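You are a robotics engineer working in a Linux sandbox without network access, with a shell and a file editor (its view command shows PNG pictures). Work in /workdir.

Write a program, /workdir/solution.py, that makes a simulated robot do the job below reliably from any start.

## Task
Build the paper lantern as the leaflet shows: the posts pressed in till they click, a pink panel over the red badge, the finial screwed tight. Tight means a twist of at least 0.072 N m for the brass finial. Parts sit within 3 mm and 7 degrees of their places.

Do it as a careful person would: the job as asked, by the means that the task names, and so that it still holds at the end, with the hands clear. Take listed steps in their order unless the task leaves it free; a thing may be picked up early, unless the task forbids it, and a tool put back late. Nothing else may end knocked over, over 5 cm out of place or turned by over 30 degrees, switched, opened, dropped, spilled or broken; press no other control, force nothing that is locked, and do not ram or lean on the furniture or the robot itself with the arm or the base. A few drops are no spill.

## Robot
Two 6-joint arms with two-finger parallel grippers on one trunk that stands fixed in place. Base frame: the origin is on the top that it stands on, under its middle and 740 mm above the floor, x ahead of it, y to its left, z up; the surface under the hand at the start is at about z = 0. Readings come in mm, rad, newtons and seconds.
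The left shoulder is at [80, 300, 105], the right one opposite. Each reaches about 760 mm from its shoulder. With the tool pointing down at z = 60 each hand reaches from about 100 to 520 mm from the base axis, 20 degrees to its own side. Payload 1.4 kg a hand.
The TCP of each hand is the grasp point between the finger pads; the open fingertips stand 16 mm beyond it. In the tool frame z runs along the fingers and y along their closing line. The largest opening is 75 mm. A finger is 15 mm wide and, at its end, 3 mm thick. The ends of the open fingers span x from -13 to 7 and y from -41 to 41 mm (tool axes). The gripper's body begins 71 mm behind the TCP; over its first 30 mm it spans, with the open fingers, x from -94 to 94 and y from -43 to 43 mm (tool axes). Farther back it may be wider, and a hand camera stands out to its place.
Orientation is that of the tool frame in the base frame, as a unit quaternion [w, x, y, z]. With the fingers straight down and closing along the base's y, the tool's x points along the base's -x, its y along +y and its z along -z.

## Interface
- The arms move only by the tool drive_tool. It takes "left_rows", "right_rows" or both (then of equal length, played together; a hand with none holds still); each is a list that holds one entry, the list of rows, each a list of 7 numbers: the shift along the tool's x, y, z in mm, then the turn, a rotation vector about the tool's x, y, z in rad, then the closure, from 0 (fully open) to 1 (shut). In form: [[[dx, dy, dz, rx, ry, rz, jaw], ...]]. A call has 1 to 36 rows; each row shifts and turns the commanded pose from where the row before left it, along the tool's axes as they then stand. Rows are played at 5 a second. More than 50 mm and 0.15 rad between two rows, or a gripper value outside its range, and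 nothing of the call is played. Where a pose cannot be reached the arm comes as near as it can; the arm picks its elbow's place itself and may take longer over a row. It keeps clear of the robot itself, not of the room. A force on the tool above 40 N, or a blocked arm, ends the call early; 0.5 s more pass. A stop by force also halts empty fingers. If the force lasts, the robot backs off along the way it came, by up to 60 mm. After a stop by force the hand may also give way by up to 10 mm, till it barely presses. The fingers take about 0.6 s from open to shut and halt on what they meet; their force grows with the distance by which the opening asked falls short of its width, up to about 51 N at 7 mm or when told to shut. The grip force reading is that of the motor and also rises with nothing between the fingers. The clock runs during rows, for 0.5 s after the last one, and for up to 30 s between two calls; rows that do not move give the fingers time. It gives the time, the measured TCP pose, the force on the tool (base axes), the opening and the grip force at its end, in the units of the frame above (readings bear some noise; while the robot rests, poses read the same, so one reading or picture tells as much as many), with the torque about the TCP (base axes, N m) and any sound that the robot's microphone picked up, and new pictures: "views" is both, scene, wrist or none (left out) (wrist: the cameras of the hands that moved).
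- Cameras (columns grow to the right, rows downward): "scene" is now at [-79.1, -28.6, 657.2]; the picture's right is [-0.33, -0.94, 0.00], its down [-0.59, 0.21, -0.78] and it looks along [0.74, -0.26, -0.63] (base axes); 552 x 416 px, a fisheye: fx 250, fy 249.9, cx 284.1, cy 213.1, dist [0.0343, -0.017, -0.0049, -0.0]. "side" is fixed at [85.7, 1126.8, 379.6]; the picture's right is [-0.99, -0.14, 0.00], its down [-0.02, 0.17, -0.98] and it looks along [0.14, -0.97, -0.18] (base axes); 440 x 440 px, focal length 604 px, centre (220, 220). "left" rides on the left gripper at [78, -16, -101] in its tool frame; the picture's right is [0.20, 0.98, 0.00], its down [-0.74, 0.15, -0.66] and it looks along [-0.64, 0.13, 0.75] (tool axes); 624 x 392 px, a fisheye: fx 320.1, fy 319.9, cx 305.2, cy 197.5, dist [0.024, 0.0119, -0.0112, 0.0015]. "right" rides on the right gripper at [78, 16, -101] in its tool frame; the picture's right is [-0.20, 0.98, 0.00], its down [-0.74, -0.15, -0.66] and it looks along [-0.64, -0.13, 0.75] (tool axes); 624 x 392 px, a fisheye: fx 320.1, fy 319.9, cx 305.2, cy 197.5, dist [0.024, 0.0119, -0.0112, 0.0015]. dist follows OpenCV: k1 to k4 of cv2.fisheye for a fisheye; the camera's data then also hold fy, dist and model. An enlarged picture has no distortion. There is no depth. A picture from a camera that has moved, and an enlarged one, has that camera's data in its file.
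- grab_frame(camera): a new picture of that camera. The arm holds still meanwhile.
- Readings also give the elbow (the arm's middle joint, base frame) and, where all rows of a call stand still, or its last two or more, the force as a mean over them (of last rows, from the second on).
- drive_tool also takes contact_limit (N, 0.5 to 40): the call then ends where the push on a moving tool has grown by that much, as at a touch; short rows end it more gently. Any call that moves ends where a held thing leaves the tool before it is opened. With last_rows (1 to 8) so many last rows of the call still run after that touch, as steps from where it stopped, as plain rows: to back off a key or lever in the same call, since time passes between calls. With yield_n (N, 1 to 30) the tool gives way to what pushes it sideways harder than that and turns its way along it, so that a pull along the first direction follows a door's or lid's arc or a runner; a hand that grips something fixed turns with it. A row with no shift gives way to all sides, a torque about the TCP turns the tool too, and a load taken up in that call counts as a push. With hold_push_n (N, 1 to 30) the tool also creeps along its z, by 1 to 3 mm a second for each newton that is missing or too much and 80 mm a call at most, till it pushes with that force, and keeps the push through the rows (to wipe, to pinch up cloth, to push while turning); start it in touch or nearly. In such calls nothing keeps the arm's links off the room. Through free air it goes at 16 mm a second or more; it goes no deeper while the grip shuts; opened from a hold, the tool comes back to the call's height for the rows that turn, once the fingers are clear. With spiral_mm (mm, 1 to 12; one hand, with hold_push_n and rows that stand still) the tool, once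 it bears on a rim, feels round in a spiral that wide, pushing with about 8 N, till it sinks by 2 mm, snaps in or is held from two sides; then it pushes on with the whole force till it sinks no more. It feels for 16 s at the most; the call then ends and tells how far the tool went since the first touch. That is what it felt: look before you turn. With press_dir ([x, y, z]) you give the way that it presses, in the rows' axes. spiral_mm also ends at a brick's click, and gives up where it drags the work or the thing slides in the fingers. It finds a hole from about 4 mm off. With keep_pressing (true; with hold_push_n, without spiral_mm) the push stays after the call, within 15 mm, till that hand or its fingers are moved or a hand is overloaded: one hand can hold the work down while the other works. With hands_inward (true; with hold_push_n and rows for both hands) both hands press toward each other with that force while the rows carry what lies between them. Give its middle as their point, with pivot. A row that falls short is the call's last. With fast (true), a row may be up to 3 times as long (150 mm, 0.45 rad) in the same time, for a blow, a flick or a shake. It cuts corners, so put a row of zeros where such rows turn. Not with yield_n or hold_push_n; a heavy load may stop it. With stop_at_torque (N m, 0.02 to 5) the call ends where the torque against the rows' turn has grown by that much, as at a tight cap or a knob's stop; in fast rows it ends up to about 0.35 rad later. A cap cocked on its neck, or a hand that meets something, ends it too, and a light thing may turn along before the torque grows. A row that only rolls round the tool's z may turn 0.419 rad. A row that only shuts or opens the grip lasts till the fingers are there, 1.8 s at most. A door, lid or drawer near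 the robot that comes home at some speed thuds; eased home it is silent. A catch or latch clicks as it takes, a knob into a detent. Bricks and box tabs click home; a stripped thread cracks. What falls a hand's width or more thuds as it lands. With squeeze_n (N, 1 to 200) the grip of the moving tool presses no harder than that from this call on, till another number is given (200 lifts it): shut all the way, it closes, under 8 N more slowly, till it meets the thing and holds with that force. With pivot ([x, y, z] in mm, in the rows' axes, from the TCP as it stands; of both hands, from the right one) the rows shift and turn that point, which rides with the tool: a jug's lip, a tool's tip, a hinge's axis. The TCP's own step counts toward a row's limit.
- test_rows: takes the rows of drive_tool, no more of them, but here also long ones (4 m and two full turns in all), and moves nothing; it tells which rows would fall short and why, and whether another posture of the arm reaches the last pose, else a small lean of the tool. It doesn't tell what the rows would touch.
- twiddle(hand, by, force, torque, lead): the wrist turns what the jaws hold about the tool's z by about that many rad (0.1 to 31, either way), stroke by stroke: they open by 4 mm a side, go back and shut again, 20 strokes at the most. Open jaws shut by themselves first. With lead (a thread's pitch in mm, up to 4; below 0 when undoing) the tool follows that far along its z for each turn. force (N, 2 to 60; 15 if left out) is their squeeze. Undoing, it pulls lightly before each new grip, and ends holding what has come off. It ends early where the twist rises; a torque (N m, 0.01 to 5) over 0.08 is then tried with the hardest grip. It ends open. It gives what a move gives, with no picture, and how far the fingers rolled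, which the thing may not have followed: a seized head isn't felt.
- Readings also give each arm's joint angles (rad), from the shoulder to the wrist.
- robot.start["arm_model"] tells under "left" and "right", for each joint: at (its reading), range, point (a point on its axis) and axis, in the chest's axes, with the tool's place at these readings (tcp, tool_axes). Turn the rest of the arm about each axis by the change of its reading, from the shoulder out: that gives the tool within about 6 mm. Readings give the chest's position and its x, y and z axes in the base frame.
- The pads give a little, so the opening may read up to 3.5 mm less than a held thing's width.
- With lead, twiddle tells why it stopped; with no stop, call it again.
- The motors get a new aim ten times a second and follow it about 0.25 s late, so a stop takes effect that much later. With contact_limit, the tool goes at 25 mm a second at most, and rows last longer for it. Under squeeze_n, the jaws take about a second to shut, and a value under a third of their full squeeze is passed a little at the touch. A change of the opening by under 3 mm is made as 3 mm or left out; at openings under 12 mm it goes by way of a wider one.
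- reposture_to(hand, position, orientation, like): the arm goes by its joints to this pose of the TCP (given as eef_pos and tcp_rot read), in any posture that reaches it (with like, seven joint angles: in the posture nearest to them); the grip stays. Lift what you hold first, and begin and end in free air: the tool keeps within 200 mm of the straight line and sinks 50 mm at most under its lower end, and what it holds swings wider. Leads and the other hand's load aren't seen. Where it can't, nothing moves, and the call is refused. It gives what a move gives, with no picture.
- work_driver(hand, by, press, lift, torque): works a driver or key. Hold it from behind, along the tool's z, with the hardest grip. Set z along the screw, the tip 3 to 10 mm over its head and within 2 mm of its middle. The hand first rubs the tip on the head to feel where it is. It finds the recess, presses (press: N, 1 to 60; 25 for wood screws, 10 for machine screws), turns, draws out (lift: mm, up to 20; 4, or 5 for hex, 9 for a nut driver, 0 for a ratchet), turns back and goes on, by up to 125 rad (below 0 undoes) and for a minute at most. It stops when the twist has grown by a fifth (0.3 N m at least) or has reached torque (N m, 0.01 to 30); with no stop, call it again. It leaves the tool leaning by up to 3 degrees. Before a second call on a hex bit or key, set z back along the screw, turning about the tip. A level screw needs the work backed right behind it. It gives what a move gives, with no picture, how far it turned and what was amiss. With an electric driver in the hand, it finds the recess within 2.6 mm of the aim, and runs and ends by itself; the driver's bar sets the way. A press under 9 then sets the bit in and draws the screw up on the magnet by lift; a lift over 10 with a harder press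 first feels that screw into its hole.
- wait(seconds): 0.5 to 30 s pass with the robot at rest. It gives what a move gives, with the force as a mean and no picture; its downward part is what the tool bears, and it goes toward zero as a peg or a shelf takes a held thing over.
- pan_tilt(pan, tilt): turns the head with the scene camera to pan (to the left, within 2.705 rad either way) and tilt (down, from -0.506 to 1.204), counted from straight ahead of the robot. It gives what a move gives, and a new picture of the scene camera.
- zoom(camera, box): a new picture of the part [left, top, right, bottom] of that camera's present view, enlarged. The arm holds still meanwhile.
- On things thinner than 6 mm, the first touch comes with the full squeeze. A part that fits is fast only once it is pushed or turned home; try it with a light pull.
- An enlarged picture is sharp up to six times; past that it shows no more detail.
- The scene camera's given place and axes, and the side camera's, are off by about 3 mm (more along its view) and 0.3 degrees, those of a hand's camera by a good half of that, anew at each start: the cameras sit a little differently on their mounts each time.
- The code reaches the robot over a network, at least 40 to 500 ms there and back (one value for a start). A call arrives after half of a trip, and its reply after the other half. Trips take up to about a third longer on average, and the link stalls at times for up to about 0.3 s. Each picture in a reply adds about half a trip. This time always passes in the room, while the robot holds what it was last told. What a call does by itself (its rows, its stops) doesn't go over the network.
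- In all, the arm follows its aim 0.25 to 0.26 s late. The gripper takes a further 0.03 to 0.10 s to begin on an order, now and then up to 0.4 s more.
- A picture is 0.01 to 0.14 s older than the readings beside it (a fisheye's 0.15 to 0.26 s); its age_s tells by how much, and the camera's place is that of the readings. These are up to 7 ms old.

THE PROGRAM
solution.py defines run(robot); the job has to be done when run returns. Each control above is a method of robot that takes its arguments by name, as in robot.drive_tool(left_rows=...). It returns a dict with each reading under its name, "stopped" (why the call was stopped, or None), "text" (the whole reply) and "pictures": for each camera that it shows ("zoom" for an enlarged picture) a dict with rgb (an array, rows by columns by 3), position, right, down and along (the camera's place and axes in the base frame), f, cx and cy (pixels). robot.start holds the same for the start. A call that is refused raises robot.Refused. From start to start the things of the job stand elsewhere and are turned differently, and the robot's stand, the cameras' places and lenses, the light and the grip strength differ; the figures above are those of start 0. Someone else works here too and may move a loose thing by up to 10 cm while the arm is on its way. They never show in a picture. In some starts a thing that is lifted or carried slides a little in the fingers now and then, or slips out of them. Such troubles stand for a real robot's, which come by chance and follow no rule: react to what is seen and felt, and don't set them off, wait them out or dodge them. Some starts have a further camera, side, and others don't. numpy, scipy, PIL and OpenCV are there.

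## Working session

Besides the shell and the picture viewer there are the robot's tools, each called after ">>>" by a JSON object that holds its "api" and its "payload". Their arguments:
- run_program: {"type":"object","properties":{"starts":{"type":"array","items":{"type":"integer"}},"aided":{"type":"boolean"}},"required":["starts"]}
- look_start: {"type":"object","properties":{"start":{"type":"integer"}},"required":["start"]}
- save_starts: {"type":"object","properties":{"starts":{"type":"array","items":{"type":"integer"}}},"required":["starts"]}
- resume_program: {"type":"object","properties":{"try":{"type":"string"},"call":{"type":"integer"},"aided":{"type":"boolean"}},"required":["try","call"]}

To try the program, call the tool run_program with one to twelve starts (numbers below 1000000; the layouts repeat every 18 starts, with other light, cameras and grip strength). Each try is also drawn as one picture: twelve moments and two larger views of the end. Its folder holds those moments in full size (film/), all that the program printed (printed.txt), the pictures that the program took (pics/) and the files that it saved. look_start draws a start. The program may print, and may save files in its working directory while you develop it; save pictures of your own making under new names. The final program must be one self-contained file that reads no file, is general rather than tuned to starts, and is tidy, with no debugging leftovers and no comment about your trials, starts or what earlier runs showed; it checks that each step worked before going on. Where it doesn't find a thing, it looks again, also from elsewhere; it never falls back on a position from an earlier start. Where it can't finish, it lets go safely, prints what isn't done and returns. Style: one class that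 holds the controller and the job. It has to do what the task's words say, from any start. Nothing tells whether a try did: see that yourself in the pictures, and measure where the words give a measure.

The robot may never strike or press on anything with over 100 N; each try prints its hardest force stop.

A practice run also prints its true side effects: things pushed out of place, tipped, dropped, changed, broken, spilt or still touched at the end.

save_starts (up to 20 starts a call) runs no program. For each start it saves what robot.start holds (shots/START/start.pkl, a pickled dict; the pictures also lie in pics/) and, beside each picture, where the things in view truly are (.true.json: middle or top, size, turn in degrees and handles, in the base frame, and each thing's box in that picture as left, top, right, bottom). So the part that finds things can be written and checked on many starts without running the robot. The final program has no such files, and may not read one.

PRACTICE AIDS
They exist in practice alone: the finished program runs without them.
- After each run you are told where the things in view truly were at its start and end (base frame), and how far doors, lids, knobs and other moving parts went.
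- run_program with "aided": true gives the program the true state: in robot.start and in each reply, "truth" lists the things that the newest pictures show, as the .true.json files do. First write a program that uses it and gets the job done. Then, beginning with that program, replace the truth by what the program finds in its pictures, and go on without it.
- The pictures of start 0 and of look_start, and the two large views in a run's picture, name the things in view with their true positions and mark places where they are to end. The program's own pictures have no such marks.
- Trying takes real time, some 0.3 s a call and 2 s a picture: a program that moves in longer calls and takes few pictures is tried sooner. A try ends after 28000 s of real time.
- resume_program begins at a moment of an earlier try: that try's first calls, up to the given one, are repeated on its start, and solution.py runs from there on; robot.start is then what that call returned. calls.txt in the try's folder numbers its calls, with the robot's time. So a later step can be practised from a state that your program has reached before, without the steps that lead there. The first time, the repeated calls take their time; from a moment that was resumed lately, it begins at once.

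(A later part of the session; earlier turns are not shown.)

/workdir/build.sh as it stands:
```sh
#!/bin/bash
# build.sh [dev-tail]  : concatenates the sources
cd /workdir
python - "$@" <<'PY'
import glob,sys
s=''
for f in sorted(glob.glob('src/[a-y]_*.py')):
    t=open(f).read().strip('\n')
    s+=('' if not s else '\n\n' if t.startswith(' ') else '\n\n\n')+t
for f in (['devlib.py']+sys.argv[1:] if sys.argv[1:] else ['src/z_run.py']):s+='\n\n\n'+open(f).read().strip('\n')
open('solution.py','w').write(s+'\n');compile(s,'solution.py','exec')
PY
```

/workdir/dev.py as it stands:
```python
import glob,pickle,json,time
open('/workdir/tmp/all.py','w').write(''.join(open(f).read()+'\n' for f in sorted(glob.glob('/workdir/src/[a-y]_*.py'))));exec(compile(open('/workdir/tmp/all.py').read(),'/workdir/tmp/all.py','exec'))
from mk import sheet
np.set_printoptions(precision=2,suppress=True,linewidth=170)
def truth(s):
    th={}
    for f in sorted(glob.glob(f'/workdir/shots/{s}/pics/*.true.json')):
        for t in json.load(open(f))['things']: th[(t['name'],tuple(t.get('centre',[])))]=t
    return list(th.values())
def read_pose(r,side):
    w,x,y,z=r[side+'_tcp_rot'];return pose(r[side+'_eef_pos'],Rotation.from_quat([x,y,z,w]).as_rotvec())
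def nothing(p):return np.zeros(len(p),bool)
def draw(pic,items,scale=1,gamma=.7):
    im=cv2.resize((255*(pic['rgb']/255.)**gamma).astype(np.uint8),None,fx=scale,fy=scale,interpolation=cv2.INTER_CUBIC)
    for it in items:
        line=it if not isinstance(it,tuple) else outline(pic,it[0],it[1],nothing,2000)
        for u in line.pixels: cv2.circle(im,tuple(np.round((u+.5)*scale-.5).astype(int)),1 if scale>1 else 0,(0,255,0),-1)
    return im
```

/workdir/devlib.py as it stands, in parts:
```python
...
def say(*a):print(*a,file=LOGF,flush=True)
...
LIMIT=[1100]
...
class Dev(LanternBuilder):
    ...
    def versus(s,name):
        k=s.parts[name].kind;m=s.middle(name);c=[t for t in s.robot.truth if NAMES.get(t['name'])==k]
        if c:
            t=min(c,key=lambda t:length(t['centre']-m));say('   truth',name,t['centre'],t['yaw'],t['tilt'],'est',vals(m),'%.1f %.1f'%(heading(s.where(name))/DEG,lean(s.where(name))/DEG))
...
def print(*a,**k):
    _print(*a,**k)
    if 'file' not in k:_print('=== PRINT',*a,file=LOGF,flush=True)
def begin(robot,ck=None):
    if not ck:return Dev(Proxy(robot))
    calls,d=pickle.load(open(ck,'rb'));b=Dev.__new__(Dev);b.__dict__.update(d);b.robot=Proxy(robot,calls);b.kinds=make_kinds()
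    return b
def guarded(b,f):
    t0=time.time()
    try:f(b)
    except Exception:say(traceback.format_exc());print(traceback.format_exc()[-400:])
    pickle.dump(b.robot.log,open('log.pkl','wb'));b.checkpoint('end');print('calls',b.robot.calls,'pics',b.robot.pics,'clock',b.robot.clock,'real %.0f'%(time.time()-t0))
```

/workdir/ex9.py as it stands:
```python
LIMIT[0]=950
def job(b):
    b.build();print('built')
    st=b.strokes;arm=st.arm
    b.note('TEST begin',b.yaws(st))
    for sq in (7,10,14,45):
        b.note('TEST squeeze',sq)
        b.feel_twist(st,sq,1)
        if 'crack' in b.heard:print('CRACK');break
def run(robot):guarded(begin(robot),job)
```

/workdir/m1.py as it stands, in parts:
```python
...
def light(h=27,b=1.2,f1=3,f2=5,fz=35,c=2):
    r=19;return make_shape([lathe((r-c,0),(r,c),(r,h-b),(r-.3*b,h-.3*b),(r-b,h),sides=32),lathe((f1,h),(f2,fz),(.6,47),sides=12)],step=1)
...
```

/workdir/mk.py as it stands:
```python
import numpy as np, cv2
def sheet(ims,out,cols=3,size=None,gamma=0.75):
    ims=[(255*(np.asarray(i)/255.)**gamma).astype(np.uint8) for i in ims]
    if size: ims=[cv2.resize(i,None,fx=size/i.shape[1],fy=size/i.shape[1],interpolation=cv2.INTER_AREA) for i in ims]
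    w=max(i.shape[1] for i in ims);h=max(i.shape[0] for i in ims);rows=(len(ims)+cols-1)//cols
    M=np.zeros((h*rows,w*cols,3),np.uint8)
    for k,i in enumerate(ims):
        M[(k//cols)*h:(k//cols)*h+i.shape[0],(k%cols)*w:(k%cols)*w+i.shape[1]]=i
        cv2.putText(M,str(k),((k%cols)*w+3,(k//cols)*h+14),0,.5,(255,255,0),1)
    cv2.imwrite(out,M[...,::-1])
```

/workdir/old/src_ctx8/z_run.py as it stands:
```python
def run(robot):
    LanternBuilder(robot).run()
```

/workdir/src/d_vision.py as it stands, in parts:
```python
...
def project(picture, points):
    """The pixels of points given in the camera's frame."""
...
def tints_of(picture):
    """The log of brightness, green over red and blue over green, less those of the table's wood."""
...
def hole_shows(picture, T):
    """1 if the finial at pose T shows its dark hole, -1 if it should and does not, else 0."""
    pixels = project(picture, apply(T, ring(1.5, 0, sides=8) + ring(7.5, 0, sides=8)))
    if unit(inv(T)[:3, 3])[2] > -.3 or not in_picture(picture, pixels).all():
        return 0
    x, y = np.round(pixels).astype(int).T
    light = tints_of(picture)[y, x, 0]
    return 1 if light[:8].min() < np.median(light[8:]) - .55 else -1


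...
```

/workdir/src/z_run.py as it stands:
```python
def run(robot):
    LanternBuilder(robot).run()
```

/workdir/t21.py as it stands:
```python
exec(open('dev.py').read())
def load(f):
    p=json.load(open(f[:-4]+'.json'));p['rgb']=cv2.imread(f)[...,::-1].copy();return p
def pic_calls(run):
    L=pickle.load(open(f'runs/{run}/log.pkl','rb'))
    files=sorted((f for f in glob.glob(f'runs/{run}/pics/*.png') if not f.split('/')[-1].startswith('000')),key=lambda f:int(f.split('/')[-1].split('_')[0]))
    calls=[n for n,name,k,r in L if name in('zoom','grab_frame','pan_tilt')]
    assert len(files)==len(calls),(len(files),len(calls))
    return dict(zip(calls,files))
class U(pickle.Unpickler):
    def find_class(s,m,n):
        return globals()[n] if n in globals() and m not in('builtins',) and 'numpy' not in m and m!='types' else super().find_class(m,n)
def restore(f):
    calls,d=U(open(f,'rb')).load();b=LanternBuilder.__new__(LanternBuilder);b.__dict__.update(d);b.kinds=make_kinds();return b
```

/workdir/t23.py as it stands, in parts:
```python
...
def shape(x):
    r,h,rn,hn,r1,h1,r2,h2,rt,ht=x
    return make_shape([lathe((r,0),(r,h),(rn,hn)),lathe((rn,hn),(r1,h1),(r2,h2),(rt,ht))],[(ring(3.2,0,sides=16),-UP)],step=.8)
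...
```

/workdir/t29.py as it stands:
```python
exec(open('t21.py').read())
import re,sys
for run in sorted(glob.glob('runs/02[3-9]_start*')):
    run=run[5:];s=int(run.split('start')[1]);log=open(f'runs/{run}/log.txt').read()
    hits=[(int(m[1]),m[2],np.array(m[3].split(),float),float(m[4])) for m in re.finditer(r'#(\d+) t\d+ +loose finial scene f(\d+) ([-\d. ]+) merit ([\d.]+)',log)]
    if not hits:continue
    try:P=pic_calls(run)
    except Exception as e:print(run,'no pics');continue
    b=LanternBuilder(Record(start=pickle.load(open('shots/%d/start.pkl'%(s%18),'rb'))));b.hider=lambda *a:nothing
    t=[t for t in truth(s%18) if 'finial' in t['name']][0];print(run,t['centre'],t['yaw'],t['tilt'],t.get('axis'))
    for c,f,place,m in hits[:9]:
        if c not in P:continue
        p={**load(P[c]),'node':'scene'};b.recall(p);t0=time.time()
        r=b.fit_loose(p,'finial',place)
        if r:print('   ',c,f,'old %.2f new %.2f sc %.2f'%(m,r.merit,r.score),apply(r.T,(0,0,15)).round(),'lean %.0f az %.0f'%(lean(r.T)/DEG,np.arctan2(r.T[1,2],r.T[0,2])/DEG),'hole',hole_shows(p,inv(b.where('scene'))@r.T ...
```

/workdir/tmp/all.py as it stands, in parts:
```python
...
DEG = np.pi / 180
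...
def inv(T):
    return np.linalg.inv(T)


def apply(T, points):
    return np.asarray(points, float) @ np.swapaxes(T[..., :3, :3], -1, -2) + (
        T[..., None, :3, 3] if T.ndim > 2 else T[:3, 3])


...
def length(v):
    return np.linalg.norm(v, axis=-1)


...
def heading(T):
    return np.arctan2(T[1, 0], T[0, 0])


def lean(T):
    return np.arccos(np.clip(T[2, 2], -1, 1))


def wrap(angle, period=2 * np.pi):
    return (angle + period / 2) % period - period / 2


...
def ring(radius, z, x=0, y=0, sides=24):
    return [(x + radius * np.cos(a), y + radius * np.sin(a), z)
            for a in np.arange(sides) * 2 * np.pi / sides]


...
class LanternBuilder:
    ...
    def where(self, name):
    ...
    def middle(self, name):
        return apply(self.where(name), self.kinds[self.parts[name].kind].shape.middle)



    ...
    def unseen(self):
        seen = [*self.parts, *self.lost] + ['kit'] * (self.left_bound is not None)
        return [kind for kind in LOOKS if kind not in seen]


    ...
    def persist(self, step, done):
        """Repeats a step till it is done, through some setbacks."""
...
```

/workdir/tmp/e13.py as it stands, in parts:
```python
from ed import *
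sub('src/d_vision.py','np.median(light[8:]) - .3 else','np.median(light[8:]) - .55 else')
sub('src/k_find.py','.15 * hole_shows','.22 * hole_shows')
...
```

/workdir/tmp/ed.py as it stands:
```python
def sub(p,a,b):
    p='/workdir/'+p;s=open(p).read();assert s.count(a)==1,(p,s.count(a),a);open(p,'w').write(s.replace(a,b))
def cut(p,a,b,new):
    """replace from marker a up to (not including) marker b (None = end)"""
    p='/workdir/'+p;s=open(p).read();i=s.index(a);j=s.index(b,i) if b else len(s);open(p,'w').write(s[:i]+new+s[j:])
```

```bash
cd /workdir && python - <<'E' | grep -v "^0"
src=open('t29.py').read()
src=src.replace("import re,sys","""import re,sys
def con(picture,T):
    pixels = project(picture, apply(T, ring(1.5, 0, sides=8) + ring(7.5, 0, sides=8)))
    x, y = np.round(pixels).astype(int).T;l=tints_of(picture)[y, x, 0]
    return 'min-med %.2f mean-min %.2f'%(l[:8].min()-np.median(l[8:]),l[:8].mean()-l[8:].min())
""").replace("'%.1fs'%(time.time()-t0)","con(p,inv(b.where('scene'))@r.T)").replace("if r:print","if r and hole_shows(p,inv(b.where('scene'))@r.T):print")
exec(src)
E
```

```text
    27 1588 old 0.85 new 1.18 sc 0.72 [ 401. -664.   16.] lean 90 az -106 hole 1 min-med -0.93 mean-min -0.29
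    14 655 old 0.90 new 1.18 sc 0.72 [ 401. -664.   16.] lean 90 az -105 hole 1 min-med -0.69 mean-min -0.12
    15 1622 old 0.86 new 1.18 sc 0.72 [ 401. -664.   16.] lean 90 az -106 hole 1 min-med -0.88 mean-min -0.25
    24 663 old 0.96 new 1.12 sc 0.66 [ 294. -564.   16.] lean 90 az -77 hole 1 min-med -1.85 mean-min -1.30
    25 1683 old 0.96 new 1.11 sc 0.65 [ 295. -564.   16.] lean 90 az -77 hole 1 min-med -1.86 mean-min -1.30
    23 644 old 1.00 new 1.12 sc 0.66 [ 290. -565.   16.] lean 90 az -77 hole 1 min-med -1.90 mean-min -1.37
    24 1681 old 0.95 new 1.12 sc 0.66 [ 290. -564.   16.] lean 90 az -77 hole 1 min-med -1.89 mean-min -1.36
    23 644 old 0.99 new 1.14 sc 0.68 [ 290. -565.   16.] lean 90 az -77 hole 1 min-med -1.75 mean-min -1.39
    24 1681 old 0.94 new 1.12 sc 0.66 [ 290. -564.   16.] lean 90 az -77 hole 1 min-med -1.74 mean-min -1.36
    15 498 old 1.01 new 1.10 sc 0.64 [ 367. -158.   16.] lean 90 az -3 hole 1 min-med -1.97 mean-min -1.51
    16 1705 old 0.92 new 1.10 sc 0.64 [ 366. -158.   16.] lean 89 az -3 hole 1 min-med -1.92 mean-min -1.51
    348 669 old 0.88 new 1.17 sc 0.71 [410. -97.  13.] lean 114 az -15 hole 1 min-med -0.58 mean-min -0.17
    349 1652 old 0.69 new 0.88 sc 0.42 [411. -97.  13.] lean 116 az -15 hole 1 min-med -0.70 mean-min -0.32
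    350 669 old 0.88 new 1.16 sc 0.70 [410. -97.  13.] lean 114 az -15 hole 1 min-med -0.55 mean-min -0.16
    22 502 old 0.99 new 1.08 sc 0.62 [ 371. -511.   16.] lean 90 az -40 hole 1 min-med -2.03 mean-min -1.62
    23 1678 old 0.79 new 1.05 sc 0.59 [ 372. -511.   16.] lean 90 az -41 hole 1 min-med -1.95 mean-min -1.64
    335 811 old 0.92 new 1.13 sc 0.67 [ 373. -508.   16.] lean 90 az -45 hole 1 min-med -1.26 mean-min -0.78
    336 1689 old 0.86 new 0.97 sc 0.51 [ 373. -507.   16.] lean 89 az -42 hole 1 min-med -1.86 mean-min -1.46
    342 811 old 0.94 new 1.13 sc 0.67 [ 373. -508.   16.] lean 90 az -45 hole 1 min-med -1.30 mean-min -0.84
    343 1689 old 0.82 new 0.95 sc 0.49 [ 373. -507.   16.] lean 89 az -43 hole 1 min-med -1.98 mean-min -1.54
    350 811 old 0.93 new 1.13 sc 0.67 [ 373. -508.   16.] lean 90 az -45 hole 1 min-med -1.30 mean-min -0.90
    351 1689 old 0.83 new 0.97 sc 0.51 [ 374. -507.   16.] lean 89 az -42 hole 1 min-med -1.95 mean-min -1.61
    358 811 old 0.94 new 1.14 sc 0.68 [ 373. -508.   16.] lean 90 az -45 hole 1 min-med -1.30 mean-min -0.82
    16 799 old 0.97 new 1.15 sc 0.69 [ 342. -224.   15.] lean 91 az 19 hole 1 min-med -1.51 mean-min -1.18
    17 1660 old 0.88 new 1.13 sc 0.67 [ 342. -224.   15.] lean 91 az 19 hole 1 min-med -1.71 mean-min -1.28
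```

```bash
cd /workdir && cat > tmp/e14.py <<'E'
from ed import *
sub('src/d_vision.py','[2] > -.3 or not in_picture','[2] > -.5 or not in_picture')
sub('src/d_vision.py','light[:8].min() < np.median(light[8:]) - .55 else','light[:8].mean() < light[8:].min() - .5 else')
E
(cd tmp && python e14.py); cat > ex8.py <<'E'
LIMIT[0]=110
def job(b):
    b.persist(b.survey, lambda: not b.unseen());o=[]
    for n in ('base','light','frame','roof','finial'):
        k=b.parts[n].kind;m=b.middle(n);T=b.where(n);b.versus(n)
        o.append((n,m.round(1).tolist(),round(lean(T)/DEG),round((np.arctan2(T[1,2],T[0,2]) if n=='finial' else heading(T))/DEG)))
    for n,p in b.parts.items():
        if p.kind in('post','panel'):o.append((n,b.middle(n).round(1).tolist(),0,0))
    json.dump(o,open('found.json','w'));say('badge',b.badge_seen)
def run(robot):guarded(begin(robot),job)
E
./build.sh ex8.py
```

```text
(no output)
```

>>> {"api": "run_program", "payload": {"starts": [8,9,11,12,13,14,15,16,17,3,6,2], "aided": true}}

```text
start 8: the program ran to its end; ended at 23 s after 16 calls; force stops 0; side effects: none; picture: runs/030_start8/film.png
truly, at the start (base frame, mm): lantern base middle [313.0, 245.0, 13.0], turned -62.0 degrees; lantern panel middle [237.0, 507.0, 63.0], turned -84.0 degrees; lantern panel middle [376.0, 521.0, 63.0], turned -84.0 degrees; lantern panel middle [307.0, 514.0, 63.0], turned -84.0 degrees; lantern panel middle [446.0, 527.0, 63.0], turned -85.0 degrees; battery tea light middle [345.0, -254.0, 24.0], turned -9.0 degrees; top frame middle [159.0, -10.0, 36.0], turned -68.0 degrees; lantern roof middle [460.0, -99.0, 34.0], turned 90.0 degrees; lantern post middle [246.0, 395.0, 77.0], turned -84.0 degrees; lantern post middle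 [316.0, 402.0, 77.0], turned -85.0 degrees; lantern post middle [385.0, 409.0, 77.0], turned -84.0 degrees; lantern post middle [455.0, 416.0, 77.0], turned -84.0 degrees; brass finial middle [362.0, -160.0, 20.0], turned -3.0 degrees; tea towel middle [326.0, 767.0, 21.0], its own corners [[207.0, 838.0, 7.0], [207.0, 682.0, 19.0], [443.0, 696.0, 7.0], [443.0, 837.0, 7.0]], 32% lying open; linen tray middle [325.0, 765.0, 20.0], turned -90.0 degrees; lid middle [630.0, -290.0, 88.0], turned -86.0 degrees
truly, at the end (base frame, mm): lantern base middle [313.0, 245.0, 13.0], turned -62.0 degrees; lantern panel middle [237.0, 507.0, 63.0], turned -84.0 degrees; lantern panel middle [376.0, 521.0, 63.0], turned -84.0 degrees; lantern panel middle [307.0, 514.0, 63.0], turned -84.0 degrees; lantern panel middle [446.0, 527.0, 63.0], turned -85.0 degrees; battery tea light middle [345.0, -254.0, 24.0], turned -9.0 degrees; top frame middle [159.0, -10.0, 36.0], turned -68.0 degrees; lantern roof middle [460.0, -99.0, 34.0], turned 90.0 degrees; lantern post middle [246.0, 395.0, 77.0], turned -84.0 degrees; lantern post middle [316.0, 402.0, 77.0], turned -85.0 degrees; lantern post middle [385.0, 409.0, 77.0], turned -84.0 degrees; lantern post middle [455.0, 416.0, 77.0], turned -84.0 degrees; brass finial middle [362.0, -160.0, 20.0], turned -3.0 degrees; roof board middle [355.0, -50.0, 4.0], turned -90.0 degrees; tea towel middle [326.0, 767.0, 21.0], its own corners [[207.0, 838.0, 7.0], [207.0, 682.0, 19.0], [443.0, 696.0, 7.0], [443.0, 837.0, 7.0]], 32% lying open; linen tray middle [325.0, 765.0, 20.0], turned -90.0 degrees
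calls 16 pics 13 clock 21.2 real 42

start 9: the program ran to its end; ended at 26 s after 16 calls; force stops 0; side effects: none; picture: runs/030_start9/film.png
truly, at the start (base frame, mm): lantern base middle [289.0, 228.0, 13.0], turned -109.0 degrees; lantern panel middle [226.0, 521.0, 63.0], turned -88.0 degrees; lantern panel middle [366.0, 525.0, 63.0], turned -88.0 degrees; lantern panel middle [296.0, 523.0, 63.0], turned -88.0 degrees; lantern panel middle [436.0, 527.0, 63.0], turned -88.0 degrees; battery tea light middle [393.0, -152.0, 32.0], turned -55.0 degrees; top frame middle [272.0, -5.0, 39.0], turned -90.0 degrees; lantern roof middle [430.0, -5.0, 34.0], turned -90.0 degrees; lantern post middle [228.0, 409.0, 77.0], turned -88.0 degrees; lantern post middle [298.0, 411.0, 77.0], turned -88.0 degrees; lantern post middle [368.0, 413.0, 77.0], turned -88.0 degrees; lantern post middle [438.0, 415.0, 77.0], turned -88.0 degrees; brass finial middle [347.0, -228.0, 12.0], turned 21.0 degrees; tea towel middle [326.0, 767.0, 21.0], its own corners [[207.0, 838.0, 7.0], [207.0, 682.0, 19.0], [443.0, 696.0, 7.0], [443.0, 837.0, 7.0]], 32% lying open; linen tray middle [325.0, 765.0, 20.0], turned -90.0 degrees; lid middle [630.0, -290.0, 88.0], turned -86.0 degrees
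truly, at the end (base frame, mm): lantern base middle [289.0, 228.0, 13.0], turned -109.0 degrees; lantern panel middle [226.0, 521.0, 63.0], turned -88.0 degrees; lantern panel middle [366.0, 525.0, 63.0], turned -88.0 degrees; lantern panel middle [296.0, 523.0, 63.0], turned -88.0 degrees; lantern panel middle [436.0, 527.0, 63.0], turned -88.0 degrees; battery tea light middle [393.0, -152.0, 32.0], turned -55.0 degrees; top frame middle [272.0, -5.0, 39.0], turned -90.0 degrees; lantern roof middle [430.0, -5.0, 34.0], turned -90.0 degrees; lantern post middle [228.0, 409.0, 77.0], turned -88.0 degrees; lantern post middle [298.0, 411.0, 77.0], turned -88.0 degrees; lantern post middle [368.0, 413.0, 77.0], turned -88.0 degrees; lantern post middle [438.0, 415.0, 77.0], turned -88.0 degrees; brass finial middle [347.0, -228.0, 12.0], turned 21.0 degrees; tea towel middle [326.0, 767.0, 21.0], its own corners [[207.0, 838.0, 7.0], [207.0, 682.0, 19.0], [443.0, 696.0, 7.0], [443.0, 837.0, 7.0]], 32% lying open; linen tray middle [325.0, 765.0, 20.0], turned -90.0 degrees; roof board middle [355.0, -50.0, 4.0], turned -90.0 degrees
calls 16 pics 13 clock 23.7 real 64

start 11: the program ran to its end; ended at 68 s after 38 calls; force stops 0; side effects: none; picture: runs/030_start11/film.png
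truly, at the start (base frame, mm): lantern base middle [305.0, -133.0, 13.0], turned -115.0 degrees; lantern panel middle [221.0, 173.0, 63.0], turned -93.0 degrees; lantern panel middle [361.0, 166.0, 63.0], turned -93.0 degrees; lantern panel middle [291.0, 170.0, 63.0], turned -93.0 degrees; lantern panel middle [431.0, 162.0, 63.0], turned -93.0 degrees; battery tea light middle [291.0, -501.0, 32.0], turned -80.0 degrees; top frame middle [253.0, -363.0, 39.0], turned -112.0 degrees; lantern roof middle [430.0, -355.0, 34.0], turned -90.0 degrees; lantern post middle [213.0, 62.0, 77.0], turned -93.0 degrees; lantern post middle [283.0, 58.0, 77.0], turned -93.0 degrees; lantern post middle [353.0, 54.0, 77.0], turned -93.0 degrees; lantern post middle [423.0, 50.0, 77.0], turned -93.0 degrees; brass finial middle [368.0, -506.0, 20.0], turned -38.0 degrees; roof board middle [355.0, -400.0, 4.0], turned -90.0 degrees; tea towel middle [326.0, 417.0, 21.0], its own corners [[207.0, 488.0, 7.0], [207.0, 332.0, 19.0], [443.0, 346.0, 7.0], [443.0, 487.0, 7.0]], 32% lying open; linen tray middle [325.0, 415.0, 20.0], turned -90.0 degrees
truly, at the end (base frame, mm): lantern base middle [305.0, -133.0, 13.0], turned -115.0 degrees; lantern panel middle [221.0, 173.0, 63.0], turned -93.0 degrees; lantern panel middle [361.0, 166.0, 63.0], turned -93.0 degrees; lantern panel middle [291.0, 170.0, 63.0], turned -93.0 degrees; lantern panel middle [431.0, 162.0, 63.0], turned -93.0 degrees; battery tea light middle [291.0, -501.0, 32.0], turned -80.0 degrees; top frame middle [253.0, -363.0, 39.0], turned -112.0 degrees; lantern roof middle [430.0, -355.0, 34.0], turned -90.0 degrees; lantern post middle [213.0, 62.0, 77.0], turned -93.0 degrees; lantern post middle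 [283.0, 58.0, 77.0], turned -93.0 degrees; lantern post middle [353.0, 54.0, 77.0], turned -93.0 degrees; lantern post middle [423.0, 50.0, 77.0], turned -93.0 degrees; brass finial middle [368.0, -506.0, 20.0], turned -38.0 degrees; roof board middle [355.0, -400.0, 4.0], turned -90.0 degrees
calls 38 pics 26 clock 67.8 real 115

start 12: the program ran to its end; ended at 35 s after 22 calls; force stops 0; side effects: none; picture: runs/030_start12/film.png
truly, at the start (base frame, mm): lantern base middle [263.0, -133.0, 13.0], turned -101.0 degrees; lantern panel middle [214.0, 198.0, 63.0], turned -94.0 degrees; lantern panel middle [354.0, 188.0, 63.0], turned -94.0 degrees; lantern panel middle [284.0, 193.0, 63.0], turned -94.0 degrees; lantern panel middle [423.0, 183.0, 63.0], turned -94.0 degrees; battery tea light middle [384.0, -492.0, 32.0], turned 84.0 degrees; top frame middle [187.0, -453.0, 37.0], turned -70.0 degrees; lantern roof middle [430.0, -355.0, 34.0], turned -90.0 degrees; lantern post middle [204.0, 86.0, 77.0], turned -94.0 degrees; lantern post middle [274.0, 81.0, 77.0], turned -94.0 degrees; lantern post middle [344.0, 76.0, 77.0], turned -94.0 degrees; lantern post middle [413.0, 71.0, 77.0], turned -94.0 degrees; brass finial middle [335.0, -590.0, 12.0], turned 16.0 degrees; roof board middle [355.0, -400.0, 4.0], turned -90.0 degrees; tea towel middle [326.0, 417.0, 21.0], its own corners [[207.0, 488.0, 7.0], [207.0, 332.0, 19.0], [443.0, 346.0, 7.0], [443.0, 487.0, 7.0]], 32% lying open; linen tray middle [325.0, 415.0, 20.0], turned -90.0 degrees
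truly, at the end (base frame, mm): lantern base middle [263.0, -133.0, 13.0], turned -101.0 degrees; lantern panel middle [214.0, 198.0, 63.0], turned -94.0 degrees; lantern panel middle [354.0, 188.0, 63.0], turned -94.0 degrees; lantern panel middle [284.0, 193.0, 63.0], turned -94.0 degrees; lantern panel middle [423.0, 183.0, 63.0], turned -94.0 degrees; battery tea light middle [384.0, -492.0, 32.0], turned 84.0 degrees; top frame middle [187.0, -453.0, 37.0], turned -70.0 degrees; lantern roof middle [430.0, -355.0, 34.0], turned -90.0 degrees; lantern post middle [204.0, 86.0, 77.0], turned -94.0 degrees; lantern post middle [274.0, 81.0, 77.0], turned -94.0 degrees; lantern post middle [344.0, 76.0, 77.0], turned -94.0 degrees; lantern post middle [413.0, 71.0, 77.0], turned -94.0 degrees; brass finial middle [335.0, -590.0, 12.0], turned 16.0 degrees; post board middle [314.0, 151.0, 13.0], turned -94.0 degrees; leaflet middle [620.0, -167.0, 133.0], turned -87.0 degrees; mug middle [670.0, 170.0, 48.0], turned -120.0 degrees
calls 22 pics 17 clock 31.5 real 82

start 13: the program ran to its end; ended at 51 s after 24 calls; force stops 0; side effects: none; picture: runs/030_start13/film.png
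truly, at the start (base frame, mm): lantern base middle [315.0, -158.0, 13.0], turned -98.0 degrees; lantern panel middle [212.0, 115.0, 63.0], turned -80.0 degrees; lantern panel middle [350.0, 138.0, 63.0], turned -80.0 degrees; lantern panel middle [281.0, 127.0, 63.0], turned -80.0 degrees; lantern panel middle [419.0, 150.0, 63.0], turned -80.0 degrees; battery tea light middle [367.0, -588.0, 27.0], turned 118.0 degrees; top frame middle [232.0, -421.0, 39.0], turned 178.0 degrees; lantern roof middle [430.0, -405.0, 34.0], turned -90.0 degrees; lantern post middle [229.0, 4.0, 77.0], turned -80.0 degrees; lantern post middle [298.0, 16.0, 77.0], turned -80.0 degrees; lantern post middle [367.0, 28.0, 77.0], turned -80.0 degrees; lantern post middle [436.0, 39.0, 77.0], turned -80.0 degrees; brass finial middle [123.0, -528.0, 12.0], turned -34.0 degrees; tea towel middle [326.0, 367.0, 21.0], its own corners [[207.0, 438.0, 7.0], [207.0, 282.0, 19.0], [443.0, 296.0, 7.0], [443.0, 437.0, 7.0]], 32% lying open; linen tray middle [325.0, 365.0, 20.0], turned -90.0 degrees; roof board middle [355.0, -450.0, 4.0], turned -90.0 degrees
truly, at the end (base frame, mm): lantern base middle [315.0, -158.0, 13.0], turned -98.0 degrees; lantern panel middle [212.0, 115.0, 63.0], turned -80.0 degrees; lantern panel middle [350.0, 138.0, 63.0], turned -80.0 degrees; lantern panel middle [281.0, 127.0, 63.0], turned -80.0 degrees; lantern panel middle [419.0, 150.0, 63.0], turned -80.0 degrees; battery tea light middle [367.0, -588.0, 27.0], turned 118.0 degrees; top frame middle [232.0, -421.0, 39.0], turned 178.0 degrees; lantern roof middle [430.0, -405.0, 34.0], turned -90.0 degrees; lantern post middle [229.0, 4.0, 77.0], turned -80.0 degrees; lantern post middle [298.0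, 16.0, 77.0], turned -80.0 degrees; lantern post middle [367.0, 28.0, 77.0], turned -80.0 degrees; lantern post middle [436.0, 39.0, 77.0], turned -80.0 degrees; brass finial middle [123.0, -528.0, 12.0], turned -34.0 degrees
calls 24 pics 17 clock 48.9 real 97

start 14: the program ran to its end; ended at 42 s after 21 calls; force stops 0; side effects: none; picture: runs/030_start14/film.png
truly, at the start (base frame, mm): lantern base middle [318.0, -149.0, 13.0], turned -108.0 degrees; lantern panel middle [232.0, 151.0, 63.0], turned -93.0 degrees; lantern panel middle [372.0, 144.0, 63.0], turned -93.0 degrees; lantern panel middle [302.0, 147.0, 63.0], turned -93.0 degrees; lantern panel middle [442.0, 140.0, 63.0], turned -93.0 degrees; battery tea light middle [342.0, -651.0, 24.0], turned -30.0 degrees; top frame middle [179.0, -476.0, 37.0], turned 161.0 degrees; lantern roof middle [399.0, -467.0, 34.0], turned 86.0 degrees; lantern post middle [225.0, 39.0, 77.0], turned -93.0 degrees; lantern post middle [295.0, 36.0, 77.0], turned -93.0 degrees; lantern post middle [365.0, 32.0, 77.0], turned -93.0 degrees; lantern post middle [435.0, 29.0, 77.0], turned -93.0 degrees; brass finial middle [261.0, -631.0, 12.0], turned -162.0 degrees; tea towel middle [326.0, 367.0, 21.0], its own corners [[207.0, 438.0, 7.0], [207.0, 282.0, 19.0], [443.0, 296.0, 7.0], [443.0, 437.0, 7.0]], 32% lying open; linen tray middle [325.0, 365.0, 20.0], turned -90.0 degrees; roof board middle [355.0, -450.0, 4.0], turned -90.0 degrees
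truly, at the end (base frame, mm): lantern base middle [318.0, -149.0, 13.0], turned -108.0 degrees; lantern panel middle [232.0, 151.0, 63.0], turned -93.0 degrees; lantern panel middle [372.0, 144.0, 63.0], turned -93.0 degrees; lantern panel middle [302.0, 147.0, 63.0], turned -93.0 degrees; lantern panel middle [442.0, 140.0, 63.0], turned -93.0 degrees; battery tea light middle [342.0, -651.0, 24.0], turned -30.0 degrees; top frame middle [179.0, -476.0, 37.0], turned 161.0 degrees; lantern roof middle [399.0, -467.0, 34.0], turned 86.0 degrees; lantern post middle [225.0, 39.0, 77.0], turned -93.0 degrees; lantern post middle [295.0, 36.0, 77.0], turned -93.0 degrees; lantern post middle [365.0, 32.0, 77.0], turned -93.0 degrees; lantern post middle [435.0, 29.0, 77.0], turned -93.0 degrees; brass finial middle [261.0, -631.0, 12.0], turned -162.0 degrees; post board middle [333.0, 106.0, 13.0], turned -93.0 degrees; tea towel middle [326.0, 367.0, 21.0], its own corners [[207.0, 438.0, 7.0], [207.0, 282.0, 19.0], [443.0, 296.0, 7.0], [443.0, 437.0, 7.0]], 32% lying open; linen tray middle [325.0, 365.0, 20.0], turned -90.0 degrees
calls 21 pics 16 clock 35.4 real 78

start 15: the program ran to its end; ended at 49 s after 26 calls; force stops 0; side effects: none; picture: runs/030_start15/film.png
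truly, at the start (base frame, mm): lantern base middle [303.0, -81.0, 13.0], turned -65.0 degrees; lantern panel middle [233.0, 200.0, 63.0], turned -92.0 degrees; lantern panel middle [373.0, 196.0, 63.0], turned -92.0 degrees; lantern panel middle [303.0, 198.0, 63.0], turned -92.0 degrees; lantern panel middle [443.0, 194.0, 63.0], turned -92.0 degrees; battery tea light middle [188.0, -472.0, 28.0], turned -19.0 degrees; top frame middle [192.0, -339.0, 38.0], turned 127.0 degrees; lantern roof middle [360.0, -375.0, 34.0], turned -66.0 degrees; lantern post middle [228.0, 88.0, 77.0], turned -92.0 degrees; lantern post middle [298.0, 86.0, 77.0], turned -92.0 degrees; lantern post middle [368.0, 84.0, 77.0], turned -92.0 degrees; lantern post middle [438.0, 82.0, 77.0], turned -92.0 degrees; brass finial middle [450.0, -498.0, 20.0], turned 148.0 degrees; roof board middle [355.0, -400.0, 4.0], turned -90.0 degrees; tea towel middle [326.0, 417.0, 21.0], its own corners [[207.0, 488.0, 7.0], [207.0, 332.0, 19.0], [443.0, 346.0, 7.0], [443.0, 487.0, 7.0]], 32% lying open; linen tray middle [325.0, 415.0, 20.0], turned -90.0 degrees
truly, at the end (base frame, mm): lantern base middle [303.0, -81.0, 13.0], turned -65.0 degrees; lantern panel middle [233.0, 200.0, 63.0], turned -92.0 degrees; lantern panel middle [373.0, 196.0, 63.0], turned -92.0 degrees; lantern panel middle [303.0, 198.0, 63.0], turned -92.0 degrees; lantern panel middle [443.0, 194.0, 63.0], turned -92.0 degrees; battery tea light middle [188.0, -472.0, 28.0], turned -19.0 degrees; top frame middle [192.0, -339.0, 38.0], turned 127.0 degrees; lantern roof middle [360.0, -375.0, 34.0], turned -66.0 degrees; lantern post middle [228.0, 88.0, 77.0], turned -92.0 degrees; lantern post middle [298.0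, 86.0, 77.0], turned -92.0 degrees; lantern post middle [368.0, 84.0, 77.0], turned -92.0 degrees; lantern post middle [438.0, 82.0, 77.0], turned -92.0 degrees; brass finial middle [450.0, -498.0, 20.0], turned 148.0 degrees; post board middle [335.0, 157.0, 13.0], turned -92.0 degrees; leaflet middle [621.0, -145.0, 133.0], turned -92.0 degrees; mug middle [670.0, 170.0, 48.0], turned -120.0 degrees
calls 26 pics 20 clock 48.4 real 90

start 16: the program ran to its end; ended at 90 s after 38 calls; force stops 0; side effects: none; picture: runs/030_start16/film.png
truly, at the start (base frame, mm): lantern base middle [279.0, -136.0, 13.0], turned -121.0 degrees; lantern panel middle [236.0, 178.0, 63.0], turned -105.0 degrees; lantern panel middle [371.0, 142.0, 63.0], turned -105.0 degrees; lantern panel middle [304.0, 160.0, 63.0], turned -105.0 degrees; lantern panel middle [439.0, 123.0, 63.0], turned -105.0 degrees; battery tea light middle [472.0, -490.0, 32.0], turned 178.0 degrees; top frame middle [272.0, -355.0, 39.0], turned -90.0 degrees; lantern roof middle [430.0, -355.0, 34.0], turned -90.0 degrees; lantern post middle [205.0, 70.0, 77.0], turned -105.0 degrees; lantern post middle [273.0, 52.0, 77.0], turned -105.0 degrees; lantern post middle [340.0, 34.0, 77.0], turned -105.0 degrees; lantern post middle [408.0, 16.0, 77.0], turned -105.0 degrees; brass finial middle [265.0, -571.0, 12.0], turned -2.0 degrees; roof board middle [355.0, -400.0, 4.0], turned -90.0 degrees; tea towel middle [326.0, 417.0, 21.0], its own corners [[207.0, 488.0, 7.0], [207.0, 332.0, 19.0], [443.0, 346.0, 7.0], [443.0, 487.0, 7.0]], 32% lying open; linen tray middle [325.0, 415.0, 20.0], turned -90.0 degrees
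truly, at the end (base frame, mm): lantern base middle [279.0, -136.0, 13.0], turned -121.0 degrees; lantern panel middle [236.0, 178.0, 63.0], turned -105.0 degrees; lantern panel middle [371.0, 142.0, 63.0], turned -105.0 degrees; lantern panel middle [304.0, 160.0, 63.0], turned -105.0 degrees; lantern panel middle [439.0, 123.0, 63.0], turned -105.0 degrees; battery tea light middle [472.0, -490.0, 32.0], turned 178.0 degrees; top frame middle [272.0, -355.0, 39.0], turned -90.0 degrees; lantern roof middle [430.0, -355.0, 34.0], turned -90.0 degrees; lantern post middle [205.0, 70.0, 77.0], turned -105.0 degrees; lantern post middle [273.0, 52.0, 77.0], turned -105.0 degrees; lantern post middle [340.0, 34.0, 77.0], turned -105.0 degrees; lantern post middle [408.0, 16.0, 77.0], turned -105.0 degrees; brass finial middle [265.0, -571.0, 12.0], turned -2.0 degrees; roof board middle [355.0, -400.0, 4.0], turned -90.0 degrees; leaflet middle [605.0, -120.0, 133.0], turned -90.0 degrees
calls 38 pics 27 clock 89.0 real 127

start 17: the program ran to its end; ended at 43 s after 20 calls; force stops 0; side effects: none; picture: runs/030_start17/film.png
truly, at the start (base frame, mm): lantern base middle [269.0, -60.0, 13.0], turned -128.0 degrees; lantern panel middle [231.0, 204.0, 63.0], turned -90.0 degrees; lantern panel middle [371.0, 203.0, 63.0], turned -90.0 degrees; lantern panel middle [301.0, 203.0, 63.0], turned -90.0 degrees; lantern panel middle [441.0, 203.0, 63.0], turned -90.0 degrees; battery tea light middle [402.0, -486.0, 28.0], turned -16.0 degrees; top frame middle [246.0, -298.0, 39.0], turned -17.0 degrees; lantern roof middle [416.0, -371.0, 34.0], turned -175.0 degrees; lantern post middle [229.0, 92.0, 77.0], turned -90.0 degrees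; lantern post middle [299.0, 91.0, 77.0], turned -90.0 degrees; lantern post middle [369.0, 91.0, 77.0], turned -90.0 degrees; lantern post middle [439.0, 91.0, 77.0], turned -90.0 degrees; brass finial middle [204.0, -425.0, 14.0], turned -156.0 degrees; roof board middle [355.0, -350.0, 4.0], turned -90.0 degrees; post board middle [334.0, 163.0, 13.0], turned -90.0 degrees; tea towel middle [326.0, 467.0, 21.0], its own corners [[207.0, 538.0, 7.0], [207.0, 382.0, 19.0], [443.0, 396.0, 7.0], [443.0, 537.0, 7.0]], 32% lying open
truly, at the end (base frame, mm): lantern base middle [269.0, -60.0, 13.0], turned -128.0 degrees; lantern panel middle [231.0, 204.0, 63.0], turned -90.0 degrees; lantern panel middle [371.0, 203.0, 63.0], turned -90.0 degrees; lantern panel middle [301.0, 203.0, 63.0], turned -90.0 degrees; lantern panel middle [441.0, 203.0, 63.0], turned -90.0 degrees; battery tea light middle [402.0, -486.0, 28.0], turned -16.0 degrees; top frame middle [246.0, -298.0, 39.0], turned -17.0 degrees; lantern roof middle [416.0, -371.0, 34.0], turned -175.0 degrees; lantern post middle [229.0, 92.0, 77.0], turned -90.0 degrees; lantern post middle [299.0, 91.0, 77.0], turned -90.0 degrees; lantern post middle [369.0, 91.0, 77.0], turned -90.0 degrees; lantern post middle [439.0, 91.0, 77.0], turned -90.0 degrees; brass finial middle [204.0, -425.0, 14.0], turned -156.0 degrees; post board middle [334.0, 163.0, 13.0], turned -90.0 degrees; leaflet middle [616.0, -85.0, 133.0], turned -90.0 degrees; mug middle [670.0, 220.0, 48.0], turned -120.0 degrees
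calls 20 pics 15 clock 39.1 real 80

start 3: the program ran to its end; ended at 22 s after 16 calls; force stops 0; side effects: none; picture: runs/030_start3/film.png
truly, at the start (base frame, mm): lantern base middle [307.0, 212.0, 13.0], turned -92.0 degrees; lantern panel middle [229.0, 543.0, 63.0], turned -102.0 degrees; lantern panel middle [366.0, 514.0, 63.0], turned -102.0 degrees; lantern panel middle [297.0, 529.0, 63.0], turned -102.0 degrees; lantern panel middle [434.0, 500.0, 63.0], turned -102.0 degrees; battery tea light middle [321.0, -237.0, 24.0], turned -76.0 degrees; top frame middle [159.0, -18.0, 36.0], turned -71.0 degrees; lantern roof middle [430.0, -5.0, 34.0], turned -90.0 degrees; lantern post middle [204.0, 434.0, 77.0], turned -102.0 degrees; lantern post middle [272.0, 420.0, 77.0], turned -102.0 degrees; lantern post middle [341.0, 405.0, 77.0], turned -102.0 degrees; lantern post middle [409.0, 391.0, 77.0], turned -102.0 degrees; brass finial middle [423.0, -215.0, 12.0], turned 34.0 degrees; tea towel middle [326.0, 767.0, 21.0], its own corners [[207.0, 838.0, 7.0], [207.0, 682.0, 19.0], [443.0, 696.0, 7.0], [443.0, 837.0, 7.0]], 32% lying open; post board middle [321.0, 483.0, 13.0], turned -102.0 degrees; linen tray middle [325.0, 765.0, 20.0], turned -90.0 degrees
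truly, at the end (base frame, mm): lantern base middle [307.0, 212.0, 13.0], turned -92.0 degrees; lantern panel middle [229.0, 543.0, 63.0], turned -102.0 degrees; lantern panel middle [366.0, 514.0, 63.0], turned -102.0 degrees; lantern panel middle [297.0, 529.0, 63.0], turned -102.0 degrees; lantern panel middle [434.0, 500.0, 63.0], turned -102.0 degrees; battery tea light middle [321.0, -237.0, 24.0], turned -76.0 degrees; top frame middle [159.0, -18.0, 36.0], turned -71.0 degrees; lantern roof middle [430.0, -5.0, 34.0], turned -90.0 degrees; lantern post middle [204.0, 434.0, 77.0], turned -102.0 degrees; lantern post middle [272.0, 420.0, 77.0], turned -102.0 degrees; lantern post middle [341.0, 405.0, 77.0], turned -102.0 degrees; lantern post middle [409.0, 391.0, 77.0], turned -102.0 degrees; brass finial middle [423.0, -215.0, 12.0], turned 34.0 degrees; post board middle [321.0, 483.0, 13.0], turned -102.0 degrees; tea towel middle [326.0, 767.0, 21.0], its own corners [[207.0, 838.0, 7.0], [207.0, 682.0, 19.0], [443.0, 696.0, 7.0], [443.0, 837.0, 7.0]], 32% lying open; roof board middle [355.0, -50.0, 4.0], turned -90.0 degrees
calls 16 pics 13 clock 20.4 real 59

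start 6: the program ran to its end; ended at 76 s after 38 calls; force stops 0; side effects: none; picture: runs/030_start6/film.png
truly, at the start (base frame, mm): lantern base middle [272.0, -164.0, 13.0], turned -75.0 degrees; lantern panel middle [213.0, 137.0, 63.0], turned -91.0 degrees; lantern panel middle [353.0, 135.0, 63.0], turned -91.0 degrees; lantern panel middle [283.0, 136.0, 63.0], turned -91.0 degrees; lantern panel middle [423.0, 134.0, 63.0], turned -91.0 degrees; battery tea light middle [194.0, -542.0, 29.0], turned -82.0 degrees; top frame middle [272.0, -405.0, 39.0], turned -90.0 degrees; lantern roof middle [492.0, -490.0, 34.0], turned 126.0 degrees; lantern post middle [210.0, 25.0, 77.0], turned -91.0 degrees; lantern post middle [280.0, 24.0, 77.0], turned -91.0 degrees; lantern post middle [350.0, 23.0, 77.0], turned -91.0 degrees; lantern post middle [420.0, 22.0, 77.0], turned -91.0 degrees; brass finial middle [287.0, -567.0, 20.0], turned 85.0 degrees; tea towel middle [326.0, 367.0, 21.0], its own corners [[207.0, 438.0, 7.0], [207.0, 282.0, 19.0], [443.0, 296.0, 7.0], [443.0, 437.0, 7.0]], 32% lying open; linen tray middle [325.0, 365.0, 20.0], turned -90.0 degrees; roof board middle [355.0, -450.0, 4.0], turned -90.0 degrees
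truly, at the end (base frame, mm): lantern base middle [272.0, -164.0, 13.0], turned -75.0 degrees; lantern panel middle [213.0, 137.0, 63.0], turned -91.0 degrees; lantern panel middle [353.0, 135.0, 63.0], turned -91.0 degrees; lantern panel middle [283.0, 136.0, 63.0], turned -91.0 degrees; lantern panel middle [423.0, 134.0, 63.0], turned -91.0 degrees; battery tea light middle [194.0, -542.0, 29.0], turned -82.0 degrees; top frame middle [272.0, -405.0, 39.0], turned -90.0 degrees; lantern roof middle [492.0, -490.0, 34.0], turned 126.0 degrees; lantern post middle [210.0, 25.0, 77.0], turned -91.0 degrees; lantern post middle [280.0, 24.0, 77.0], turned -91.0 degrees; lantern post middle [350.0, 23.0, 77.0], turned -91.0 degrees; lantern post middle [420.0, 22.0, 77.0], turned -91.0 degrees; brass finial middle [287.0, -567.0, 20.0], turned 85.0 degrees; lid middle [630.0, -690.0, 88.0], turned -86.0 degrees; roof board middle [355.0, -450.0, 4.0], turned -90.0 degrees; biscuit tin middle [630.0, -690.0, 43.0], turned -86.0 degrees
calls 38 pics 27 clock 74.6 real 122

start 2: the program ran to its end; ended at 39 s after 22 calls; force stops 0; side effects: none; picture: runs/030_start2/film.png
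truly, at the start (base frame, mm): lantern base middle [267.0, -99.0, 13.0], turned -89.0 degrees; lantern panel middle [239.0, 197.0, 63.0], turned -92.0 degrees; lantern panel middle [379.0, 191.0, 63.0], turned -92.0 degrees; lantern panel middle [309.0, 194.0, 63.0], turned -92.0 degrees; lantern panel middle [448.0, 189.0, 63.0], turned -92.0 degrees; battery tea light middle [289.0, -569.0, 24.0], turned 51.0 degrees; top frame middle [254.0, -338.0, 39.0], turned -79.0 degrees; lantern roof middle [430.0, -355.0, 34.0], turned -90.0 degrees; lantern post middle [232.0, 85.0, 77.0], turned -92.0 degrees; lantern post middle [302.0, 82.0, 77.0], turned -92.0 degrees; lantern post middle [372.0, 80.0, 77.0], turned -92.0 degrees; lantern post middle [442.0, 77.0, 77.0], turned -92.0 degrees; brass finial middle [387.0, -565.0, 12.0], turned 151.0 degrees; roof board middle [355.0, -400.0, 4.0], turned -90.0 degrees; tea towel middle [326.0, 417.0, 21.0], its own corners [[207.0, 488.0, 7.0], [207.0, 332.0, 19.0], [443.0, 346.0, 7.0], [443.0, 487.0, 7.0]], 32% lying open; linen tray middle [325.0, 415.0, 20.0], turned -90.0 degrees
truly, at the end (base frame, mm): lantern base middle [267.0, -99.0, 13.0], turned -89.0 degrees; lantern panel middle [239.0, 197.0, 63.0], turned -92.0 degrees; lantern panel middle [379.0, 191.0, 63.0], turned -92.0 degrees; lantern panel middle [309.0, 194.0, 63.0], turned -92.0 degrees; lantern panel middle [448.0, 189.0, 63.0], turned -92.0 degrees; battery tea light middle [289.0, -569.0, 24.0], turned 51.0 degrees; top frame middle [254.0, -338.0, 39.0], turned -79.0 degrees; lantern roof middle [430.0, -355.0, 34.0], turned -90.0 degrees; lantern post middle [232.0, 85.0, 77.0], turned -92.0 degrees; lantern post middle [302.0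, 82.0, 77.0], turned -92.0 degrees; lantern post middle [372.0, 80.0, 77.0], turned -92.0 degrees; lantern post middle [442.0, 77.0, 77.0], turned -92.0 degrees; brass finial middle [387.0, -565.0, 12.0], turned 151.0 degrees; post board middle [340.0, 153.0, 13.0], turned -92.0 degrees; leaflet middle [616.0, -148.0, 133.0], turned -89.0 degrees; mug middle [670.0, 170.0, 48.0], turned -120.0 degrees
calls 22 pics 17 clock 37.6 real 70
```

```bash
cd /workdir && cat > t31.py <<'E'
exec(open('dev.py').read())
import sys
N={'base':'lantern base','light':'battery tea light','frame':'top frame','roof':'lantern roof','finial':'brass finial','post':'lantern post','pink':'lantern panel','green':'lantern panel'}
for f in sorted(glob.glob(f'runs/{sys.argv[1]}_*/found.json')):
    s=int(f.split('start')[1].split('/')[0]);T=truth(s%18);o=[];kit=[]
    for n,m,l,h in json.load(open(f)):
        c=[t for t in T if t['name']==N[n.split()[0]]]
        if not c:continue
        t=min(c,key=lambda t:length(np.array(t['centre'])-m));d=np.array(m)-t['centre']
        if ' ' in n:kit.append(length(d))
        else:o.append('%s %.0f,%.0f,%.0f l%d'%(n[:3],*d,l-t['tilt'])+(' az%d'%(wrap((h-t['yaw'])*DEG)/DEG) if n=='finial' else ''))
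    print(s,' | '.join(o),'kit %.1f'%max(kit,default=-1),open(f.replace('found.json','log.txt')).read().count('badge True'))
E
python t31.py 030; grep -h "loose finial" runs/030_*/log.txt | awk '{print $10,$11,$12,$13}' | sort | awk '{printf "%s/%s ",$2,$4}'; grep PRINT runs/030_*/log.txt | grep -v calls
```

```text
11 bas 1,-1,0 l0 | lig 3,-3,-3 l1 | fra -0,-0,2 l0 | roo 0,-1,-0 l0 | fin 4,-4,-4 l-1 az0 kit 1.9 1
12 bas 2,-3,0 l0 | lig 0,-5,-2 l1 | fra 0,-5,-0 l0 | roo -0,-4,-0 l0 | fin -2,-2,4 l-1 az-2 kit 2.7 1
13 bas 2,3,0 l0 | lig 6,-0,0 l1 | fra 5,0,1 l0 | roo 6,-0,-0 l0 | fin 4,2,3 l0 az0 kit 3.7 1
14 bas -4,-1,0 l0 | lig -7,7,4 l2 | fra -2,3,-0 l0 | roo -2,2,-0 l0 | fin -7,7,3 l0 az0 kit 5.1 1
15 bas -2,-0,0 l0 | lig 0,-2,-3 l0 | fra 0,-0,-2 l1 | roo 0,-1,-0 l0 | fin 3,-4,-3 l-3 az0 kit 4.4 1
16 bas 0,-1,0 l0 | lig 2,-4,-4 l1 | fra 0,-1,-0 l0 | roo 0,-1,-0 l0 | fin -3,1,3 l0 az0 kit 2.0 1
17 bas 2,-0,0 l0 | lig 3,-2,-1 l1 | fra 1,-1,1 l0 | roo 2,-2,-0 l0 | fin -0,1,4 l1 az149 kit 1.7 1
2 bas 4,1,0 l0 | lig -0,4,4 l1 | fra 3,1,2 l0 | roo 5,1,-0 l0 | fin 0,3,4 l-2 az0 kit 4.2 1
3 bas -4,-1,0 l0 | lig -4,4,3 l0 | fra -4,-1,2 l-1 | roo -4,-1,-0 l0 | fin -5,4,3 l1 az4 kit 7.7 1
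6 bas 1,-4,0 l0 | lig 0,-4,-2 l0 | fra 0,-3,0 l0 | roo -0,-4,-0 l0 | fin 3,-7,-4 l1 az-69 kit 3.4 1
8 bas 2,-1,0 l0 | lig -2,-1,3 l1 | fra -0,-1,3 l-1 | roo 1,-2,-0 l0 | fin 4,-3,-4 l-1 az0 kit 2.7 0
9 bas 2,1,0 l0 | lig 2,-0,-2 l0 | fra 0,1,3 l0 | roo 2,2,-0 l0 | fin -1,2,4 l0 az0 kit 2.0 1
/ 0.10/0.10 0.23/0.25 0.31/0.33 0.84/0.60 0.85/0.62 0.89/0.65 0.92/0.68 0.93/0.69 0.94/0.70 0.94/0.70 0.95/0.71 0.95/0.71 0.96/0.72 0.96/0.72 0.97/0.73 0.97/0.73 0.99/0.75 1.00/0.76 1.00/0.76 1.05/0.81 1.07/0.62 1.08/0.84 1.08/0.84 1.08/0.84 1.10/0.86 1.13/0.67 1.17/0.71 1.20/0.74 1.30/0.84 
```

```bash
cd /workdir && python - <<'E'
import re,cv2,numpy as np
o=[]
for s in (17,6,11,3):
    c=int(re.findall(r'#(\d+) t\d+ see scene finial',open(f'runs/030_start{s}/log.txt').read())[-1])
    im=cv2.imread(f'runs/030_start{s}/fit_{c:03d}s.jpg');h,w=im.shape[:2];o.append(cv2.resize(im[h//2-70:h//2+70,w//2-70:w//2+70],None,fx=2,fy=2))
cv2.imwrite('tmp/m.png',np.hstack(o))
E
./build.sh ex9.py
```

```text
(no output)
```

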